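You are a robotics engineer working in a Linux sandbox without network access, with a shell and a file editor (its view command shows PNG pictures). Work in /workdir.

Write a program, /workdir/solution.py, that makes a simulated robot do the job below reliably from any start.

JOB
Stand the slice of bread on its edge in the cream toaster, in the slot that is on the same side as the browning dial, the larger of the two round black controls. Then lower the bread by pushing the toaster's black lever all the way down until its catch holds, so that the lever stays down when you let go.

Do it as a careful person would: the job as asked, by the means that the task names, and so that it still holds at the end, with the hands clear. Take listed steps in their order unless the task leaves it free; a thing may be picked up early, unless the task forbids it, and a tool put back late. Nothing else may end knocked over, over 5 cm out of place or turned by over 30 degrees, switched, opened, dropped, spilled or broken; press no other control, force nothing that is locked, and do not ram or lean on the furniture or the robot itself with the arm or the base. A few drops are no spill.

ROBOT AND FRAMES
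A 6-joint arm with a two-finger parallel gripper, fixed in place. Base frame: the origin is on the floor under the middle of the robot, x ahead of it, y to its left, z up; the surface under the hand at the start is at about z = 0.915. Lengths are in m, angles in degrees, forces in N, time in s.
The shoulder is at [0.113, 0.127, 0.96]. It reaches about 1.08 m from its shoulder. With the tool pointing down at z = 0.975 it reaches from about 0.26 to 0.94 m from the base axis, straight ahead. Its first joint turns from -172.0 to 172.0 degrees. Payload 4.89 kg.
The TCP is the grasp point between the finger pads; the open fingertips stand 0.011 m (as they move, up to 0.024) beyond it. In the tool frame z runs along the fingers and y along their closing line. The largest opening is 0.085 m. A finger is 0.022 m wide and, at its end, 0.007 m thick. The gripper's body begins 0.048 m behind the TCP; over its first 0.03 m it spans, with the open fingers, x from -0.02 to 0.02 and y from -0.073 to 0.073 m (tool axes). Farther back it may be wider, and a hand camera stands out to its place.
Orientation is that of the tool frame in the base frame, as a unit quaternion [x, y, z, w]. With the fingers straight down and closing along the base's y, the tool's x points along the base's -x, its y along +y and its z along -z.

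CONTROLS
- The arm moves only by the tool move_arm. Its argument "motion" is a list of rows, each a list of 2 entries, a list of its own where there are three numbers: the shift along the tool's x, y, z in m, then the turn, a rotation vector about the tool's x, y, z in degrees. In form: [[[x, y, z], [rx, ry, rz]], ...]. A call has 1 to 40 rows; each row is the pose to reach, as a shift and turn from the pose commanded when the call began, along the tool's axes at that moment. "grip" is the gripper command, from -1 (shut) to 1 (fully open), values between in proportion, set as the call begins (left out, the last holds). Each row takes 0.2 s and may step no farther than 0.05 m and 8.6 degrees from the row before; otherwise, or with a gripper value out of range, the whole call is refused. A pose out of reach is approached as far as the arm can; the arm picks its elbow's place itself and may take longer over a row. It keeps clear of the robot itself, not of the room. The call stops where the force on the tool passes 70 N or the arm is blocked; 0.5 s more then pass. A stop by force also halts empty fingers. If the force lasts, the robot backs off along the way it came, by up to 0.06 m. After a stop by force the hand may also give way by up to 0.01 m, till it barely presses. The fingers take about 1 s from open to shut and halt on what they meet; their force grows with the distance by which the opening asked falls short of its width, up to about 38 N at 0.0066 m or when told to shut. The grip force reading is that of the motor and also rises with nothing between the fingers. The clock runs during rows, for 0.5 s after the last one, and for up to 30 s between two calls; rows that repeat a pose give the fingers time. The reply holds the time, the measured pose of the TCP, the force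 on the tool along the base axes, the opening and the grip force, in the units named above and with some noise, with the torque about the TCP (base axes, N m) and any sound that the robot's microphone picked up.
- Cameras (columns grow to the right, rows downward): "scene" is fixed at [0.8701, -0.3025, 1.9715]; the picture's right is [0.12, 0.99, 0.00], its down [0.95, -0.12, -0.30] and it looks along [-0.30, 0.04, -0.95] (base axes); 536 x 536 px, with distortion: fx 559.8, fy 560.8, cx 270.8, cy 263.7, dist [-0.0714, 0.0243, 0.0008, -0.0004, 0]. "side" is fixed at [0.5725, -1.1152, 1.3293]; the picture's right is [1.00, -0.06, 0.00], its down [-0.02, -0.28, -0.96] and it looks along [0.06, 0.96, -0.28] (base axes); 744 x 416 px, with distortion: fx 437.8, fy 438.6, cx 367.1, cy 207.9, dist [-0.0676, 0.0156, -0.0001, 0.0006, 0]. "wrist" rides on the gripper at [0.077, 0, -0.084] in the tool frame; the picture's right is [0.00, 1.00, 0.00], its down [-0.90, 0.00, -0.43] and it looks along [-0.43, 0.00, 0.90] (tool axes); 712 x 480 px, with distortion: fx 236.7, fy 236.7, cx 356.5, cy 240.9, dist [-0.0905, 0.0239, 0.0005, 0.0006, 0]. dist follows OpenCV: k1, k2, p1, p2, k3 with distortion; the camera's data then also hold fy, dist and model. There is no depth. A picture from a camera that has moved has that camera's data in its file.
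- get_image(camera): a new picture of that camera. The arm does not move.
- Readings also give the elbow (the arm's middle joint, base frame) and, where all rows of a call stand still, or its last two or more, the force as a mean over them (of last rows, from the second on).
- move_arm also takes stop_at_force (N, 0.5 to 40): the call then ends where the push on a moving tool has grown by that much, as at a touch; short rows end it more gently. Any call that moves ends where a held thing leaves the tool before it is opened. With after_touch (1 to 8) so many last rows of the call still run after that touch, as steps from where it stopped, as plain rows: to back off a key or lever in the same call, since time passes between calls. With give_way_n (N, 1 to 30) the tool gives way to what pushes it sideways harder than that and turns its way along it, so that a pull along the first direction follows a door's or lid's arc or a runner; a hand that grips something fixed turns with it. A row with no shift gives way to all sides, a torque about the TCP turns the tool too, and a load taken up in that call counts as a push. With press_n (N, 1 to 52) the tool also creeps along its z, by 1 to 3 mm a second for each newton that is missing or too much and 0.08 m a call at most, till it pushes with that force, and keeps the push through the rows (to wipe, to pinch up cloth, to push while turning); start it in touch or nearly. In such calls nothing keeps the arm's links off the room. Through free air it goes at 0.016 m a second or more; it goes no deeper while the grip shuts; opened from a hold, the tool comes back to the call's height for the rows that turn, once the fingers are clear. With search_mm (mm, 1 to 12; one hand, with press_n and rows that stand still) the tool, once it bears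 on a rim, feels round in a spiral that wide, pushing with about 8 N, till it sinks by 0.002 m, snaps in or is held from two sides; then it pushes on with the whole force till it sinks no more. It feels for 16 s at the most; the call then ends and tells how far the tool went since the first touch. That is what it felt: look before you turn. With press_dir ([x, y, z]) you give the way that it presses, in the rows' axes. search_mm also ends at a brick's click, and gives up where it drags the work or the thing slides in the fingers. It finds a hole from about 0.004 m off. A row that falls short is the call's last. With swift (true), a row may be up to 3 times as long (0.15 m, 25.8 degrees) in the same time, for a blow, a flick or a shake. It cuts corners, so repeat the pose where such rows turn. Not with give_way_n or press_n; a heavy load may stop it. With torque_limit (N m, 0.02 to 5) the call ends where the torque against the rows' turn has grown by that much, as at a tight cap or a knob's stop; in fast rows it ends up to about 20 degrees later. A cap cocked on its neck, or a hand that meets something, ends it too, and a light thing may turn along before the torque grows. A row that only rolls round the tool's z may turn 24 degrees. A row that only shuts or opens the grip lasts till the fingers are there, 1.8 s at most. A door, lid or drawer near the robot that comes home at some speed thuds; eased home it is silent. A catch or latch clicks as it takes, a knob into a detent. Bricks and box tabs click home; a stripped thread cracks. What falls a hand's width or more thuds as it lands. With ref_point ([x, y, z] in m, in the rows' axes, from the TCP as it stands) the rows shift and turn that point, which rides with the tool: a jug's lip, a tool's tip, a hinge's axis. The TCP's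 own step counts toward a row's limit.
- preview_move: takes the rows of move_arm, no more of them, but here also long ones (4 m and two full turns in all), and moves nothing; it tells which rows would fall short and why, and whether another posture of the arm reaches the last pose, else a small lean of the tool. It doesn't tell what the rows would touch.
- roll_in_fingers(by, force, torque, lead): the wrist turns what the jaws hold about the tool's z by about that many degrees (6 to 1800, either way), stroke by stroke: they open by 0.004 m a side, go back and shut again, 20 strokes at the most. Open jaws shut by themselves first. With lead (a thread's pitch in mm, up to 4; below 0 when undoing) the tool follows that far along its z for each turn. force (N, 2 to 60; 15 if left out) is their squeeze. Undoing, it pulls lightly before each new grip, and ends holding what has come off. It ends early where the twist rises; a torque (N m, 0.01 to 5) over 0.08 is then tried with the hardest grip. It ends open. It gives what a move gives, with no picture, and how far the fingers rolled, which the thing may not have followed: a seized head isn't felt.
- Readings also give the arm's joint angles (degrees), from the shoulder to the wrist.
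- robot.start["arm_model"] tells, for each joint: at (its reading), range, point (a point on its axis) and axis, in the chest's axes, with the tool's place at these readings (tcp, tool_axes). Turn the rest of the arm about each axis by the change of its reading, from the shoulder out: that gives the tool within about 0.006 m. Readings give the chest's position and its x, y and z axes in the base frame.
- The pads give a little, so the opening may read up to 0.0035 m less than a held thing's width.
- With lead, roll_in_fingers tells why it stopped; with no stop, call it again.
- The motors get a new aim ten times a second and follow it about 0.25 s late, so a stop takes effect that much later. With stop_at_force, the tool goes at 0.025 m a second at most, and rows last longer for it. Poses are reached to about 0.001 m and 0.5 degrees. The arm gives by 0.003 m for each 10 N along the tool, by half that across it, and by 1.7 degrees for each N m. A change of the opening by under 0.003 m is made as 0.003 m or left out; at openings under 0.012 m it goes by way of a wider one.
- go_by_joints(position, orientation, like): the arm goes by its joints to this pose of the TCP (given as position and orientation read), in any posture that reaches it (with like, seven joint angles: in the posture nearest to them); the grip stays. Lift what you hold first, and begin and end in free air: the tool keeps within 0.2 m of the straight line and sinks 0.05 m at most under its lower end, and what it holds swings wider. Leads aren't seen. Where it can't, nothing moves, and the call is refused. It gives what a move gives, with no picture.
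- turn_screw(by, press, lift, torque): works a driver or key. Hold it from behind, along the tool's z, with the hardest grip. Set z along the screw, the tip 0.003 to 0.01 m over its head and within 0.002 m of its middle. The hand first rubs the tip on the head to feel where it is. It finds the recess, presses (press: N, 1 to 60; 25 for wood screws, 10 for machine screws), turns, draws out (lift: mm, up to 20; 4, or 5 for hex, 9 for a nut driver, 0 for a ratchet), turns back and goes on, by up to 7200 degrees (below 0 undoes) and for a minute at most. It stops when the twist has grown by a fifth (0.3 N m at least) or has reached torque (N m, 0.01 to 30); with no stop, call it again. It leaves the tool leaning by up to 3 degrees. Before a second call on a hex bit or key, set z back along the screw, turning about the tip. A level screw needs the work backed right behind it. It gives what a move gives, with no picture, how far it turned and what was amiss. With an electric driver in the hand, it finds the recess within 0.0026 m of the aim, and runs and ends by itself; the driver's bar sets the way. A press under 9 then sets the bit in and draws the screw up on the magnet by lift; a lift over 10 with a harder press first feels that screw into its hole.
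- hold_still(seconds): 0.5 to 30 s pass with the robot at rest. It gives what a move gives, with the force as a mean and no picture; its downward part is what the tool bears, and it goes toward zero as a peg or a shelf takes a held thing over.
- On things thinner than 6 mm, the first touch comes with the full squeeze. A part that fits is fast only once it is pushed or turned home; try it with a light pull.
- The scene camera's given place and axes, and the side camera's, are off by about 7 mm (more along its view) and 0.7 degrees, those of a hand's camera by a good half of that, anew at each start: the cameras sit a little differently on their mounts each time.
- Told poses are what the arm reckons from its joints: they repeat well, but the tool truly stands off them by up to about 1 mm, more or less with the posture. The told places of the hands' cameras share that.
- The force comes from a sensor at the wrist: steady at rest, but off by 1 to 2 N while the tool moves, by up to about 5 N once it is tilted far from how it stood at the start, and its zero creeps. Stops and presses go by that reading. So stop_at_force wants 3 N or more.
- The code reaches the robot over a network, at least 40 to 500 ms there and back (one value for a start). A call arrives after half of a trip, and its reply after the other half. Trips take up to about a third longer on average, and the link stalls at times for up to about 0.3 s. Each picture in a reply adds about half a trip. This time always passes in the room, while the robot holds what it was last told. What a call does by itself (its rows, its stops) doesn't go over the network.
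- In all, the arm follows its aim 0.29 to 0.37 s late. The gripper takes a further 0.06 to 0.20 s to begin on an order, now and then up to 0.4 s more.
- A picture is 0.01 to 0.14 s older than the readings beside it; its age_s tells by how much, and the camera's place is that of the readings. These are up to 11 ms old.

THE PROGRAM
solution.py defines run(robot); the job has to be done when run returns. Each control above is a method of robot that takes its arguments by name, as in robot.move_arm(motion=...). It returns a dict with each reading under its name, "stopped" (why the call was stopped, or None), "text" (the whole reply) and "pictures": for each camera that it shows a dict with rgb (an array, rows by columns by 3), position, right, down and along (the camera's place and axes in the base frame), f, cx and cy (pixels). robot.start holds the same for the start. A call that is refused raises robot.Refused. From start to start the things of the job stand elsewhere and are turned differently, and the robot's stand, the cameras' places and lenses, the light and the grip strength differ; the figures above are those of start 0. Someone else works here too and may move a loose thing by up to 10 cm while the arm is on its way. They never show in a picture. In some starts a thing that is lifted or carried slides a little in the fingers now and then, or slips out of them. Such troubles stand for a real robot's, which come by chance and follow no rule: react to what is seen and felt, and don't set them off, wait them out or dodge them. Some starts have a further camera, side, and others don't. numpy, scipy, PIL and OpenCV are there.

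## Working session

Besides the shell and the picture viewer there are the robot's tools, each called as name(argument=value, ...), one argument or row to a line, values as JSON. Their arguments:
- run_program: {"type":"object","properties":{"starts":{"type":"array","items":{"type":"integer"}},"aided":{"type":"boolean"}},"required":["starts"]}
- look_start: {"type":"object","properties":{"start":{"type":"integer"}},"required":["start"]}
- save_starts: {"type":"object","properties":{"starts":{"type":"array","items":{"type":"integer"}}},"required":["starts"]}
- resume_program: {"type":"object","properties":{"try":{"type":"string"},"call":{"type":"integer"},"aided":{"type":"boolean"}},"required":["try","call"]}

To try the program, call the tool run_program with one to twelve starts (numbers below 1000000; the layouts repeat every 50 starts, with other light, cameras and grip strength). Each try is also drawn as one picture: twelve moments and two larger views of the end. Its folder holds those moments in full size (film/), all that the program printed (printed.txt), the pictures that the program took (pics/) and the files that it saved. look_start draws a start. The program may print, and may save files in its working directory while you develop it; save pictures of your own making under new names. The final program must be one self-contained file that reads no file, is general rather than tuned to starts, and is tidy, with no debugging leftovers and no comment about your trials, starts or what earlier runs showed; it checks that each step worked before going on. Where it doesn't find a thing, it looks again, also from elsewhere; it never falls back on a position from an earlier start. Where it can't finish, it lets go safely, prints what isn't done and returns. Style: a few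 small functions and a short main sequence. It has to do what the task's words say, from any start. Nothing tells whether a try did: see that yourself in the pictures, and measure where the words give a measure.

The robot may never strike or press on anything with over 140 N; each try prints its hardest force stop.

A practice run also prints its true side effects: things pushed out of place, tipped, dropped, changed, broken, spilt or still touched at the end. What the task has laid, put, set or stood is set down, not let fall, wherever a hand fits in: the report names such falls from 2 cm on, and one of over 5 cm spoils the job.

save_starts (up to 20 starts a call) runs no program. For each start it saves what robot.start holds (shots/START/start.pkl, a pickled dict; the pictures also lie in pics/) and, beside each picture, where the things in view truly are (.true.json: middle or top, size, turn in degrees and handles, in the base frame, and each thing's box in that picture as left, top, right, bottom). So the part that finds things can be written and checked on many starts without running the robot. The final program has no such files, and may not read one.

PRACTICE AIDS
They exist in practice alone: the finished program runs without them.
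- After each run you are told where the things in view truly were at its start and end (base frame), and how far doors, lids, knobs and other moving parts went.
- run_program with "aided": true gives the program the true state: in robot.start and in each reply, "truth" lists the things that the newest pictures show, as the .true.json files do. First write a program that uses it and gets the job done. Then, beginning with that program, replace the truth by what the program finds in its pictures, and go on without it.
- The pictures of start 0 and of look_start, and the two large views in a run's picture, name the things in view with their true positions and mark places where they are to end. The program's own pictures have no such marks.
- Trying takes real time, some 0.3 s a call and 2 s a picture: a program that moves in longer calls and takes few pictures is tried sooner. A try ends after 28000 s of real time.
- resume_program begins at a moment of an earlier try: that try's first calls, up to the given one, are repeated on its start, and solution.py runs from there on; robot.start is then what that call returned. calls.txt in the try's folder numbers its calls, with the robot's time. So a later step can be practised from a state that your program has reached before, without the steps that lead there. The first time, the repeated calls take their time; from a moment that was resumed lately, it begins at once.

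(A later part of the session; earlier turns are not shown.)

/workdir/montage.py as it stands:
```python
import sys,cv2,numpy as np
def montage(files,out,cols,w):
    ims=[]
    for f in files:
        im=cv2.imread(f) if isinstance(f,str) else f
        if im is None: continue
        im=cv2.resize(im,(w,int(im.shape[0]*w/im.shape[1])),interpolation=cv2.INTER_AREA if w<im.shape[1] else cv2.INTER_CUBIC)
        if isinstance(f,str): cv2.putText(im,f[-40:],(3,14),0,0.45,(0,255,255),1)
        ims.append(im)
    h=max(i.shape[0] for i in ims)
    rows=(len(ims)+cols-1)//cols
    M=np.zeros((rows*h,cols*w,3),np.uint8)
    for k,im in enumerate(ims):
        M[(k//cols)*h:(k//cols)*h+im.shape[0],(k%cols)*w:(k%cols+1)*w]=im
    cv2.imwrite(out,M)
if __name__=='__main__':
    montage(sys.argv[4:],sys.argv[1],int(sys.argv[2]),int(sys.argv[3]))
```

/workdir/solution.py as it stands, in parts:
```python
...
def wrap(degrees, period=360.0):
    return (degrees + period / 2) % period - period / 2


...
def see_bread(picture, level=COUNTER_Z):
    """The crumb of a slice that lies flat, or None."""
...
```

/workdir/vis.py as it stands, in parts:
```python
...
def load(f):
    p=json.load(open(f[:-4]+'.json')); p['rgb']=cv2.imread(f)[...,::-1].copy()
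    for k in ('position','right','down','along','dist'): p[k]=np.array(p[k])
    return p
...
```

run_program(
  starts=[40,41,42,43,44,45,46,47,48,49],
)

```text
start 40: the program ran to its end; ended at 106 s after 56 calls; force stops 0; side effects: none; picture: runs/031_start40/film.png
truly, at the start (base frame, m): slice of bread middle [0.62, -0.541, 0.922]; right toaster slot top [0.917, -0.338, 1.035], turned 0.0 degrees; toaster lever middle [0.886, -0.31, 1.041], slid to -0.0 (shut 0.0, open 0.076)
truly, at the end (base frame, m): slice of bread middle [0.916, -0.333, 1.014]; toaster lever middle [0.886, -0.31, 0.966], slid to 0.0754 (shut 0.0, open 0.076); toaster browning dial middle [0.776, -0.34, 0.953], turned to 100.0 degrees (shut 0.0, open 250.0); toaster cancel button middle [0.78, -0.28, 0.953], slid to -0.0 (shut 0.0, open 0.002); kitchen scale tare button middle [0.776, -0.173, 0.934], slid to -0.0 (shut 0.0, open 0.002); toaster middle [0.917, -0.31, 1.01], turned -90.0 degrees; kitchen scale middle [0.86, -0.115, 0.924], turned -88.0 degrees; left top drawer middle [0.753, -0.071, 0.79], slid to 0.0 (shut 0.0, open 0.48)
truly, parts that move: toaster lever slides from 0 (shut) to 76 (open) mm: -0 at the start, -0 to 75.7 on the way, 75.4 at the end; toaster browning dial turns from 0 (shut) to 250 (open) degrees: 100 at the start, 100 to 100 on the way, 100 at the end; kitchen scale tare button slides from 0 (shut) to 2 (open) mm: -0 at the start, -0 to -0 on the way, -0 at the end; dial turns from 0 (shut) to 355 (open) degrees: 0 at the start, 0 to 0 on the way, 0 at the end; kettle lid turns from 0 (shut) to 82 (open) degrees: -0 at the start, -0 to -0 on the way, -0 at the end; toaster cancel button slides from 0 (shut)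 to 2 (open) mm: -0 at the start, -0 to -0 on the way, -0 at the end; kettle switch turns from 0 (shut) to 14 (open) degrees: 0 at the start, 0 to 0 on the way, 0 at the end; left top drawer slides from 0 (shut) to 480 (open) mm: 0 at the start, 0 to 0 on the way, 0 at the end
Done: the bread stands in the dial-side slot and the lever is latched.

start 41: the program ran to its end; ended at 125 s after 83 calls; force stops 0; side effects: none; picture: runs/031_start41/film.png
truly, at the start (base frame, m): slice of bread middle [0.571, -0.446, 0.922]; right toaster slot top [0.867, -0.288, 1.035], turned 0.0 degrees; toaster lever middle [0.836, -0.26, 1.041], slid to -0.0 (shut 0.0, open 0.076)
truly, at the end (base frame, m): slice of bread middle [0.867, -0.283, 1.015]; toaster lever middle [0.836, -0.26, 0.966], slid to 0.0754 (shut 0.0, open 0.076); toaster browning dial middle [0.727, -0.29, 0.953], turned to 100.0 degrees (shut 0.0, open 250.0); toaster cancel button middle [0.73, -0.23, 0.953], slid to -0.0 (shut 0.0, open 0.002); kitchen scale tare button middle [0.726, -0.123, 0.934], slid to -0.0 (shut 0.0, open 0.002); toaster middle [0.867, -0.26, 1.01], turned -90.0 degrees; kitchen scale middle [0.81, -0.065, 0.924], turned -88.0 degrees; left top drawer middle [0.703, -0.021, 0.79], slid to 0.0 (shut 0.0, open 0.48)
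truly, parts that move: toaster lever slides from 0 (shut) to 76 (open) mm: -0 at the start, -0 to 75.7 on the way, 75.4 at the end; toaster browning dial turns from 0 (shut) to 250 (open) degrees: 100 at the start, 100 to 100 on the way, 100 at the end; kitchen scale tare button slides from 0 (shut) to 2 (open) mm: -0 at the start, -0 to -0 on the way, -0 at the end; dial turns from 0 (shut) to 355 (open) degrees: 0 at the start, 0 to 0 on the way, 0 at the end; kettle lid turns from 0 (shut) to 82 (open) degrees: -0 at the start, -0 to -0 on the way, -0 at the end; toaster cancel button slides from 0 (shut) to 2 (open) mm: -0 at the start, -0 to -0 on the way, -0 at the end; left top drawer slides from 0 (shut) to 480 (open) mm: 0 at the start, 0 to 0 on the way, 0 at the end; kettle switch turns from 0 (shut) to 14 (open) degrees: 0 at the start, 0 to 0 on the way, 0 at the end
Done: the bread stands in the dial-side slot and the lever is latched.

start 42: the program ran to its end; ended at 111 s after 65 calls; force stops 0; side effects: none; picture: runs/031_start42/film.png
truly, at the start (base frame, m): slice of bread middle [0.619, -0.501, 0.922]; right toaster slot top [0.917, -0.238, 1.035], turned 0.0 degrees; toaster lever middle [0.886, -0.21, 1.041], slid to -0.0 (shut 0.0, open 0.076)
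truly, at the end (base frame, m): slice of bread middle [0.915, -0.233, 1.015]; toaster lever middle [0.886, -0.21, 0.966], slid to 0.0754 (shut 0.0, open 0.076); toaster browning dial middle [0.776, -0.24, 0.953], turned to 100.0 degrees (shut 0.0, open 250.0); toaster cancel button middle [0.78, -0.18, 0.953], slid to -0.0 (shut 0.0, open 0.002); kitchen scale tare button middle [0.776, -0.073, 0.934], slid to -0.0 (shut 0.0, open 0.002); toaster middle [0.917, -0.21, 1.01], turned -90.0 degrees; kitchen scale middle [0.86, -0.015, 0.924], turned -88.0 degrees; left top drawer middle [0.753, 0.029, 0.79], slid to 0.0 (shut 0.0, open 0.48)
truly, parts that move: toaster lever slides from 0 (shut) to 76 (open) mm: -0 at the start, -0 to 75.6 on the way, 75.4 at the end; toaster browning dial turns from 0 (shut) to 250 (open) degrees: 100 at the start, 100 to 100 on the way, 100 at the end; kitchen scale tare button slides from 0 (shut) to 2 (open) mm: -0 at the start, -0 to -0 on the way, -0 at the end; dial turns from 0 (shut) to 355 (open) degrees: 0 at the start, 0 to 0 on the way, 0 at the end; kettle lid turns from 0 (shut) to 82 (open) degrees: -0 at the start, -0 to -0 on the way, -0 at the end; toaster cancel button slides from 0 (shut) to 2 (open) mm: -0 at the start, -0 to -0 on the way, -0 at the end; left top drawer slides from 0 (shut) to 480 (open) mm: 0 at the start, 0 to 0 on the way, 0 at the end; kettle switch turns from 0 (shut) to 14 (open) degrees: 0 at the start, 0 to 0 on the way, 0 at the end
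Done: the bread stands in the dial-side slot and the lever is latched.

start 43: the program ran to its end; ended at 157 s after 74 calls; force stops 0; side effects: none; picture: runs/031_start43/film.png
truly, at the start (base frame, m): slice of bread middle [0.644, -0.486, 0.922]; right toaster slot top [0.867, -0.288, 1.035], turned 0.0 degrees; toaster lever middle [0.836, -0.26, 1.041], slid to -0.0 (shut 0.0, open 0.076)
truly, at the end (base frame, m): slice of bread middle [0.865, -0.284, 1.014]; toaster lever middle [0.836, -0.26, 0.966], slid to 0.0754 (shut 0.0, open 0.076); toaster browning dial middle [0.726, -0.29, 0.953], turned to 100.0 degrees (shut 0.0, open 250.0); toaster cancel button middle [0.73, -0.23, 0.953], slid to -0.0 (shut 0.0, open 0.002); kitchen scale tare button middle [0.726, -0.123, 0.934], slid to -0.0 (shut 0.0, open 0.002); toaster middle [0.867, -0.26, 1.01], turned -90.0 degrees; kitchen scale middle [0.81, -0.065, 0.924], turned -88.0 degrees; left top drawer middle [0.703, -0.021, 0.79], slid to 0.0 (shut 0.0, open 0.48)
truly, parts that move: toaster lever slides from 0 (shut) to 76 (open) mm: -0 at the start, -0 to 75.8 on the way, 75.4 at the end; toaster browning dial turns from 0 (shut) to 250 (open) degrees: 100 at the start, 100 to 100 on the way, 100 at the end; kitchen scale tare button slides from 0 (shut) to 2 (open) mm: -0 at the start, -0 to -0 on the way, -0 at the end; dial turns from 0 (shut) to 355 (open) degrees: 0 at the start, 0 to 0 on the way, 0 at the end; toaster cancel button slides from 0 (shut) to 2 (open) mm: -0 at the start, -0 to -0 on the way, -0 at the end; left top drawer slides from 0 (shut) to 480 (open) mm: 0 at the start, 0 to 0 on the way, 0 at the end; kettle switch turns from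 0 (shut) to 14 (open) degrees: 0 at the start, 0 to 0 on the way, 0 at the end; dishwasher heat dry button slides from 0 (shut) to 2 (open) mm: -0 at the start, -0 to -0 on the way, -0 at the end
Done: the bread stands in the dial-side slot and the lever is latched.

start 44: the program ran to its end; ended at 122 s after 66 calls; force stops 0; side effects: none; picture: runs/031_start44/film.png
truly, at the start (base frame, m): slice of bread middle [0.759, -0.461, 0.922]; right toaster slot top [0.917, -0.238, 1.035], turned 0.0 degrees; toaster lever middle [0.886, -0.21, 1.041], slid to -0.0 (shut 0.0, open 0.076)
truly, at the end (base frame, m): slice of bread middle [0.913, -0.233, 1.014]; toaster lever middle [0.886, -0.21, 0.966], slid to 0.0754 (shut 0.0, open 0.076); toaster browning dial middle [0.777, -0.24, 0.953], turned to 100.0 degrees (shut 0.0, open 250.0); toaster cancel button middle [0.78, -0.18, 0.953], slid to -0.0 (shut 0.0, open 0.002); kitchen scale tare button middle [0.776, -0.073, 0.934], slid to -0.0 (shut 0.0, open 0.002); toaster middle [0.917, -0.21, 1.01], turned -90.0 degrees; kitchen scale middle [0.86, -0.015, 0.924], turned -88.0 degrees; left top drawer middle [0.753, 0.029, 0.79], slid to 0.0 (shut 0.0, open 0.48)
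truly, parts that move: toaster lever slides from 0 (shut) to 76 (open) mm: -0 at the start, -0 to 75.7 on the way, 75.4 at the end; toaster browning dial turns from 0 (shut) to 250 (open) degrees: 100 at the start, 100 to 100 on the way, 100 at the end; kitchen scale tare button slides from 0 (shut) to 2 (open) mm: -0 at the start, -0 to -0 on the way, -0 at the end; dial turns from 0 (shut) to 355 (open) degrees: 0 at the start, 0 to 0 on the way, 0 at the end; kettle lid turns from 0 (shut) to 82 (open) degrees: -0 at the start, -0 to -0 on the way, -0 at the end; toaster cancel button slides from 0 (shut) to 2 (open) mm: -0 at the start, -0 to -0 on the way, -0 at the end; left top drawer slides from 0 (shut) to 480 (open) mm: 0 at the start, 0 to 0 on the way, 0 at the end; kettle switch turns from 0 (shut) to 14 (open) degrees: 0 at the start, 0 to 0 on the way, 0 at the end
Done: the bread stands in the dial-side slot and the lever is latched.

start 45: the program ran to its end; ended at 114 s after 65 calls; force stops 0; side effects: none; picture: runs/031_start45/film.png
truly, at the start (base frame, m): slice of bread middle [0.61, -0.517, 0.922]; right toaster slot top [0.867, -0.288, 1.035], turned 0.0 degrees; toaster lever middle [0.836, -0.26, 1.041], slid to -0.0 (shut 0.0, open 0.076)
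truly, at the end (base frame, m): slice of bread middle [0.87, -0.283, 1.009]; toaster lever middle [0.836, -0.26, 0.966], slid to 0.0754 (shut 0.0, open 0.076); toaster browning dial middle [0.726, -0.29, 0.953], turned to 100.0 degrees (shut 0.0, open 250.0); toaster cancel button middle [0.73, -0.23, 0.953], slid to -0.0 (shut 0.0, open 0.002); kitchen scale tare button middle [0.726, -0.123, 0.934], slid to -0.0 (shut 0.0, open 0.002); toaster middle [0.867, -0.26, 1.01], turned -90.0 degrees; kitchen scale middle [0.81, -0.065, 0.924], turned -88.0 degrees; left top drawer middle [0.703, -0.021, 0.79], slid to 0.0 (shut 0.0, open 0.48)
truly, parts that move: toaster lever slides from 0 (shut) to 76 (open) mm: -0 at the start, -0 to 75.7 on the way, 75.4 at the end; toaster browning dial turns from 0 (shut) to 250 (open) degrees: 100 at the start, 100 to 100 on the way, 100 at the end; kitchen scale tare button slides from 0 (shut) to 2 (open) mm: -0 at the start, -0 to -0 on the way, -0 at the end; dial turns from 0 (shut) to 355 (open) degrees: 0 at the start, 0 to 0 on the way, 0 at the end; toaster cancel button slides from 0 (shut) to 2 (open) mm: -0 at the start, -0 to -0 on the way, -0 at the end; left top drawer slides from 0 (shut) to 480 (open) mm: 0 at the start, 0 to 0 on the way, 0 at the end; kettle switch turns from 0 (shut) to 14 (open) degrees: 0 at the start, 0 to 0 on the way, 0 at the end; dishwasher door turns from 0 (shut) to 89 (open) degrees: -0 at the start, -0 to -0 on the way, -0 at the end
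Done: the bread stands in the dial-side slot and the lever is latched.

start 46: the program ran to its end; ended at 121 s after 65 calls; force stops 0; side effects: none; picture: runs/031_start46/film.png
truly, at the start (base frame, m): slice of bread middle [0.612, -0.346, 0.922]; right toaster slot top [0.917, -0.238, 1.035], turned 0.0 degrees; toaster lever middle [0.886, -0.21, 1.041], slid to -0.0 (shut 0.0, open 0.076)
truly, at the end (base frame, m): slice of bread middle [0.918, -0.232, 1.015]; toaster lever middle [0.886, -0.21, 0.966], slid to 0.0754 (shut 0.0, open 0.076); toaster browning dial middle [0.776, -0.24, 0.953], turned to 100.0 degrees (shut 0.0, open 250.0); toaster cancel button middle [0.78, -0.18, 0.953], slid to -0.0 (shut 0.0, open 0.002); kitchen scale tare button middle [0.776, -0.073, 0.934], slid to -0.0 (shut 0.0, open 0.002); toaster middle [0.917, -0.21, 1.01], turned -90.0 degrees; kitchen scale middle [0.86, -0.015, 0.924], turned -88.0 degrees; left top drawer middle [0.753, 0.029, 0.79], slid to 0.0 (shut 0.0, open 0.48)
truly, parts that move: toaster lever slides from 0 (shut) to 76 (open) mm: -0 at the start, -0 to 75.7 on the way, 75.4 at the end; toaster cancel button slides from 0 (shut) to 2 (open) mm: -0 at the start, -0 to -0 on the way, -0 at the end; toaster browning dial turns from 0 (shut) to 250 (open) degrees: 100 at the start, 100 to 100 on the way, 100 at the end; kitchen scale tare button slides from 0 (shut) to 2 (open) mm: -0 at the start, -0 to -0 on the way, -0 at the end; dial turns from 0 (shut) to 355 (open) degrees: 0 at the start, 0 to 0 on the way, 0 at the end; left top drawer slides from 0 (shut) to 480 (open) mm: 0 at the start, 0 to 0 on the way, 0 at the end; kettle switch turns from 0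 (shut) to 14 (open) degrees: 0 at the start, 0 to 0 on the way, 0 at the end; cracker box flap turns from 0 (shut) to 190 (open) degrees: -0 at the start, -0 to -0 on the way, -0 at the end
Done: the bread stands in the dial-side slot and the lever is latched.

start 47: the program ran to its end; ended at 105 s after 66 calls; force stops 0; side effects: none; picture: runs/031_start47/film.png
truly, at the start (base frame, m): slice of bread middle [0.739, -0.482, 0.922]; right toaster slot top [0.867, -0.238, 1.035], turned 0.0 degrees; toaster lever middle [0.836, -0.21, 1.041], slid to -0.0 (shut 0.0, open 0.076); kitchen scale tare button middle [0.726, -0.073, 0.934], slid to -0.0 (shut 0.0, open 0.002); toaster cancel button middle [0.73, -0.18, 0.953], slid to -0.0 (shut 0.0, open 0.002); kettle switch middle [0.763, 0.177, 0.953], turned to 0.0 degrees (shut 0.0, open 14.0); toaster browning dial middle [0.726, -0.24, 0.953], turned to 100.0 degrees (shut 0.0, open 250.0)
truly, at the end (base frame, m): slice of bread middle [0.865, -0.234, 1.014]; toaster lever middle [0.836, -0.21, 0.966], slid to 0.0754 (shut 0.0, open 0.076); toaster browning dial middle [0.726, -0.24, 0.953], turned to 100.0 degrees (shut 0.0, open 250.0); toaster cancel button middle [0.73, -0.18, 0.953], slid to -0.0 (shut 0.0, open 0.002); kitchen scale tare button middle [0.726, -0.073, 0.934], slid to -0.0 (shut 0.0, open 0.002); toaster middle [0.867, -0.21, 1.01], turned -90.0 degrees; kitchen scale middle [0.81, -0.015, 0.924], turned -88.0 degrees; left top drawer middle [0.703, 0.029, 0.79], slid to 0.0 (shut 0.0, open 0.48)
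truly, parts that move: toaster lever slides from 0 (shut) to 76 (open) mm: -0 at the start, -0 to 75.7 on the way, 75.4 at the end; kitchen scale tare button slides from 0 (shut) to 2 (open) mm: -0 at the start, -0 to -0 on the way, -0 at the end; toaster cancel button slides from 0 (shut) to 2 (open) mm: -0 at the start, -0 to -0 on the way, -0 at the end; kettle switch turns from 0 (shut) to 14 (open) degrees: 0 at the start, 0 to 0 on the way, 0 at the end; toaster browning dial turns from 0 (shut) to 250 (open) degrees: 100 at the start, 100 to 100 on the way, 100 at the end; dial turns from 0 (shut) to 355 (open) degrees: 0 at the start, 0 to 0 on the way, 0 at the end; left top drawer slides from 0 (shut) to 480 (open) mm: 0 at the start, 0 to 0 on the way, 0 at the end; dishwasher heat dry button slides from 0 (shut) to 2 (open) mm: -0 at the start, -0 to -0 on the way, -0 at the end
Done: the bread stands in the dial-side slot and the lever is latched.

start 48: the program ran to its end; ended at 112 s after 67 calls; force stops 0; side effects: none; picture: runs/031_start48/film.png
truly, at the start (base frame, m): slice of bread middle [0.639, -0.478, 0.922]; right toaster slot top [0.867, -0.288, 1.035], turned 0.0 degrees; toaster lever middle [0.836, -0.26, 1.041], slid to -0.0 (shut 0.0, open 0.076)
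truly, at the end (base frame, m): slice of bread middle [0.864, -0.285, 1.014]; toaster lever middle [0.836, -0.26, 0.966], slid to 0.0754 (shut 0.0, open 0.076); toaster browning dial middle [0.726, -0.29, 0.953], turned to 100.0 degrees (shut 0.0, open 250.0); toaster cancel button middle [0.73, -0.23, 0.953], slid to -0.0 (shut 0.0, open 0.002); kitchen scale tare button middle [0.726, -0.123, 0.934], slid to -0.0 (shut 0.0, open 0.002); toaster middle [0.867, -0.26, 1.01], turned -90.0 degrees; kitchen scale middle [0.81, -0.065, 0.924], turned -88.0 degrees; left top drawer middle [0.703, -0.021, 0.79], slid to 0.0 (shut 0.0, open 0.48)
truly, parts that move: toaster lever slides from 0 (shut) to 76 (open) mm: -0 at the start, -0 to 75.7 on the way, 75.4 at the end; toaster browning dial turns from 0 (shut) to 250 (open) degrees: 100 at the start, 100 to 100 on the way, 100 at the end; kitchen scale tare button slides from 0 (shut) to 2 (open) mm: -0 at the start, -0 to -0 on the way, -0 at the end; dial turns from 0 (shut) to 355 (open) degrees: 0 at the start, 0 to 0 on the way, 0 at the end; toaster cancel button slides from 0 (shut) to 2 (open) mm: -0 at the start, -0 to -0 on the way, -0 at the end; left top drawer slides from 0 (shut) to 480 (open) mm: 0 at the start, 0 to 0 on the way, 0 at the end; kettle switch turns from 0 (shut) to 14 (open) degrees: 0 at the start, 0 to 0 on the way, 0 at the end; cracker box flap turns from 0 (shut) to 190 (open) degrees: -0 at the start, -0 to -0 on the way, -0 at the end
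Done: the bread stands in the dial-side slot and the lever is latched.

start 49: the program ran to its end; ended at 122 s after 65 calls; force stops 0; side effects: none; picture: runs/031_start49/film.png
truly, at the start (base frame, m): slice of bread middle [0.58, -0.47, 0.922]; right toaster slot top [0.867, -0.238, 1.035], turned 0.0 degrees; toaster lever middle [0.836, -0.21, 1.041], slid to -0.0 (shut 0.0, open 0.076)
truly, at the end (base frame, m): slice of bread middle [0.87, -0.233, 1.009]; toaster lever middle [0.836, -0.21, 0.966], slid to 0.0754 (shut 0.0, open 0.076); toaster browning dial middle [0.726, -0.24, 0.953], turned to 100.0 degrees (shut 0.0, open 250.0); toaster cancel button middle [0.73, -0.18, 0.953], slid to -0.0 (shut 0.0, open 0.002); kitchen scale tare button middle [0.726, -0.073, 0.934], slid to -0.0 (shut 0.0, open 0.002); toaster middle [0.867, -0.21, 1.01], turned -90.0 degrees; kitchen scale middle [0.81, -0.015, 0.924], turned -88.0 degrees
truly, parts that move: toaster lever slides from 0 (shut) to 76 (open) mm: -0 at the start, -0 to 75.8 on the way, 75.4 at the end; toaster browning dial turns from 0 (shut) to 250 (open) degrees: 100 at the start, 100 to 100 on the way, 100 at the end; kitchen scale tare button slides from 0 (shut) to 2 (open) mm: -0 at the start, -0 to -0 on the way, -0 at the end; dial turns from 0 (shut) to 355 (open) degrees: 0 at the start, 0 to 0 on the way, 0 at the end; toaster cancel button slides from 0 (shut) to 2 (open) mm: -0 at the start, -0 to -0 on the way, -0 at the end; kettle switch turns from 0 (shut) to 14 (open) degrees: 0 at the start, 0 to 0 on the way, 0 at the end; cracker box flap turns from 0 (shut) to 190 (open) degrees: -0 at the start, -0 to -0 on the way, -0 at the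 end; dishwasher heat dry button slides from 0 (shut) to 2 (open) mm: -0 at the start, -0 to -0 on the way, -0 at the end
Done: the bread stands in the dial-side slot and the lever is latched.
```

```bash
cd /workdir && for s in 40 41 42 43 44 45 46 47 48 49; do echo -n "$s: "; awk '{c=substr($4,1,1); printf "%s", c}' runs/031_start$s/calls.txt; echo; done; for s in 41 43; do python3 montage.py m$s.png 6 260 $(ls runs/031_start$s/pics/*wrist.png | tail -n +7); done; python3 - <<'E'
import sys,glob,importlib.util,numpy as np
from vis import load
spec=importlib.util.spec_from_file_location('s','/workdir/solution.py'); s=importlib.util.module_from_spec(spec); spec.loader.exec_module(s)
for st in (41,43):
    for f in sorted(glob.glob(f'runs/031_start{st}/pics/*wrist.png'))[6:]:
        b=s.see_bread(load(f))
        if b: print(f[9:],b.centre.round(3),round(s.wrap(b.yaw,90)))
E
```

```text
40: gmgmgmgmmggmggmgpmgmgmmmgmgmmmmhmmhgmgmmmmmgmmgmmmmmgmmm
41: gmgmgmgmmggmggmgpmgmgmmmgpmgmgmmmgpmgmgmmmgpmgmgmmmgmgmmmmhmmhgmgmmmmmgmmgmmmmmgmmm
42: gmgmgmgmmggmggmgpmgmgmmmgpmgmgmmmgmgmmmmhmmhgmgmmmmmgmmgmmmmmgmmm
43: gmgmgmgmmggmggmgpmgmgmmmgpmgmgmmmgpmgmgmmmgmgmmmmhmmhgmgmmmmmgmmgmmmmmgmmm
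44: gmgmgmgmmggmggmgppmgmgmmmgpmgmgmmmgmgmmmmhmmhgmgmmmmmgmmgmmmmmgmmm
45: gmgmgmgmmggmggmgpmgmgmmmgpmgmgmmmgmgmmmmhmmhgmgmmmmmgmmgmmmmmgmmm
46: gmgmgmgmmggmggmgpmgmgmmmgpmgmgmmmgmgmmmmhmmhgmgmmmmmgmmgmmmmmgmmm
47: gmgmgmgmmggmggmgppmgmgmmmgpmgmgmmmgmgmmmmhmmhgmgmmmmmgmmgmmmmmgmmm
48: gmgmgmgmmggmggmgpmgmgmmmgpmgmgmmmgmgmmmmhmhmmhgmgmmmmmgmmgmmmmmgmmm
49: gmgmgmgmmggmggmgpmgmgmmmgpmgmgmmmgmgmmmmhmmhgmgmmmmmgmmgmmmmmgmmm
start41/pics/018_wrist.png [ 0.568 -0.449  0.928] 38
start41/pics/022_wrist.png [ 0.571 -0.448  0.928] 36
start41/pics/029_wrist.png [ 0.576 -0.605  0.928] -3
start41/pics/033_wrist.png [ 0.585 -0.604  0.928] -3
start41/pics/040_wrist.png [ 0.457 -0.606  0.928] 4
start41/pics/043_wrist.png [ 0.465 -0.605  0.928] 4
start41/pics/050_wrist.png [ 0.454 -0.608  0.928] 3
start41/pics/054_wrist.png [ 0.463 -0.607  0.928] 4
start41/pics/061_wrist.png [ 0.448 -0.608  0.928] 0
start41/pics/064_wrist.png [ 0.442 -0.589  0.928] -1
start43/pics/019_wrist.png [ 0.643 -0.486  0.928] -33
start43/pics/023_wrist.png [ 0.642 -0.488  0.928] -37
start43/pics/030_wrist.png [ 0.501 -0.557  0.928] -35
start43/pics/034_wrist.png [ 0.506 -0.561  0.928] -34
start43/pics/042_wrist.png [ 0.559 -0.599  0.928] -37
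start43/pics/046_wrist.png [ 0.563 -0.603  0.928] -37
start43/pics/054_wrist.png [ 0.449 -0.587  0.928] -1
start43/pics/057_wrist.png [ 0.443 -0.576  0.928] -2
```

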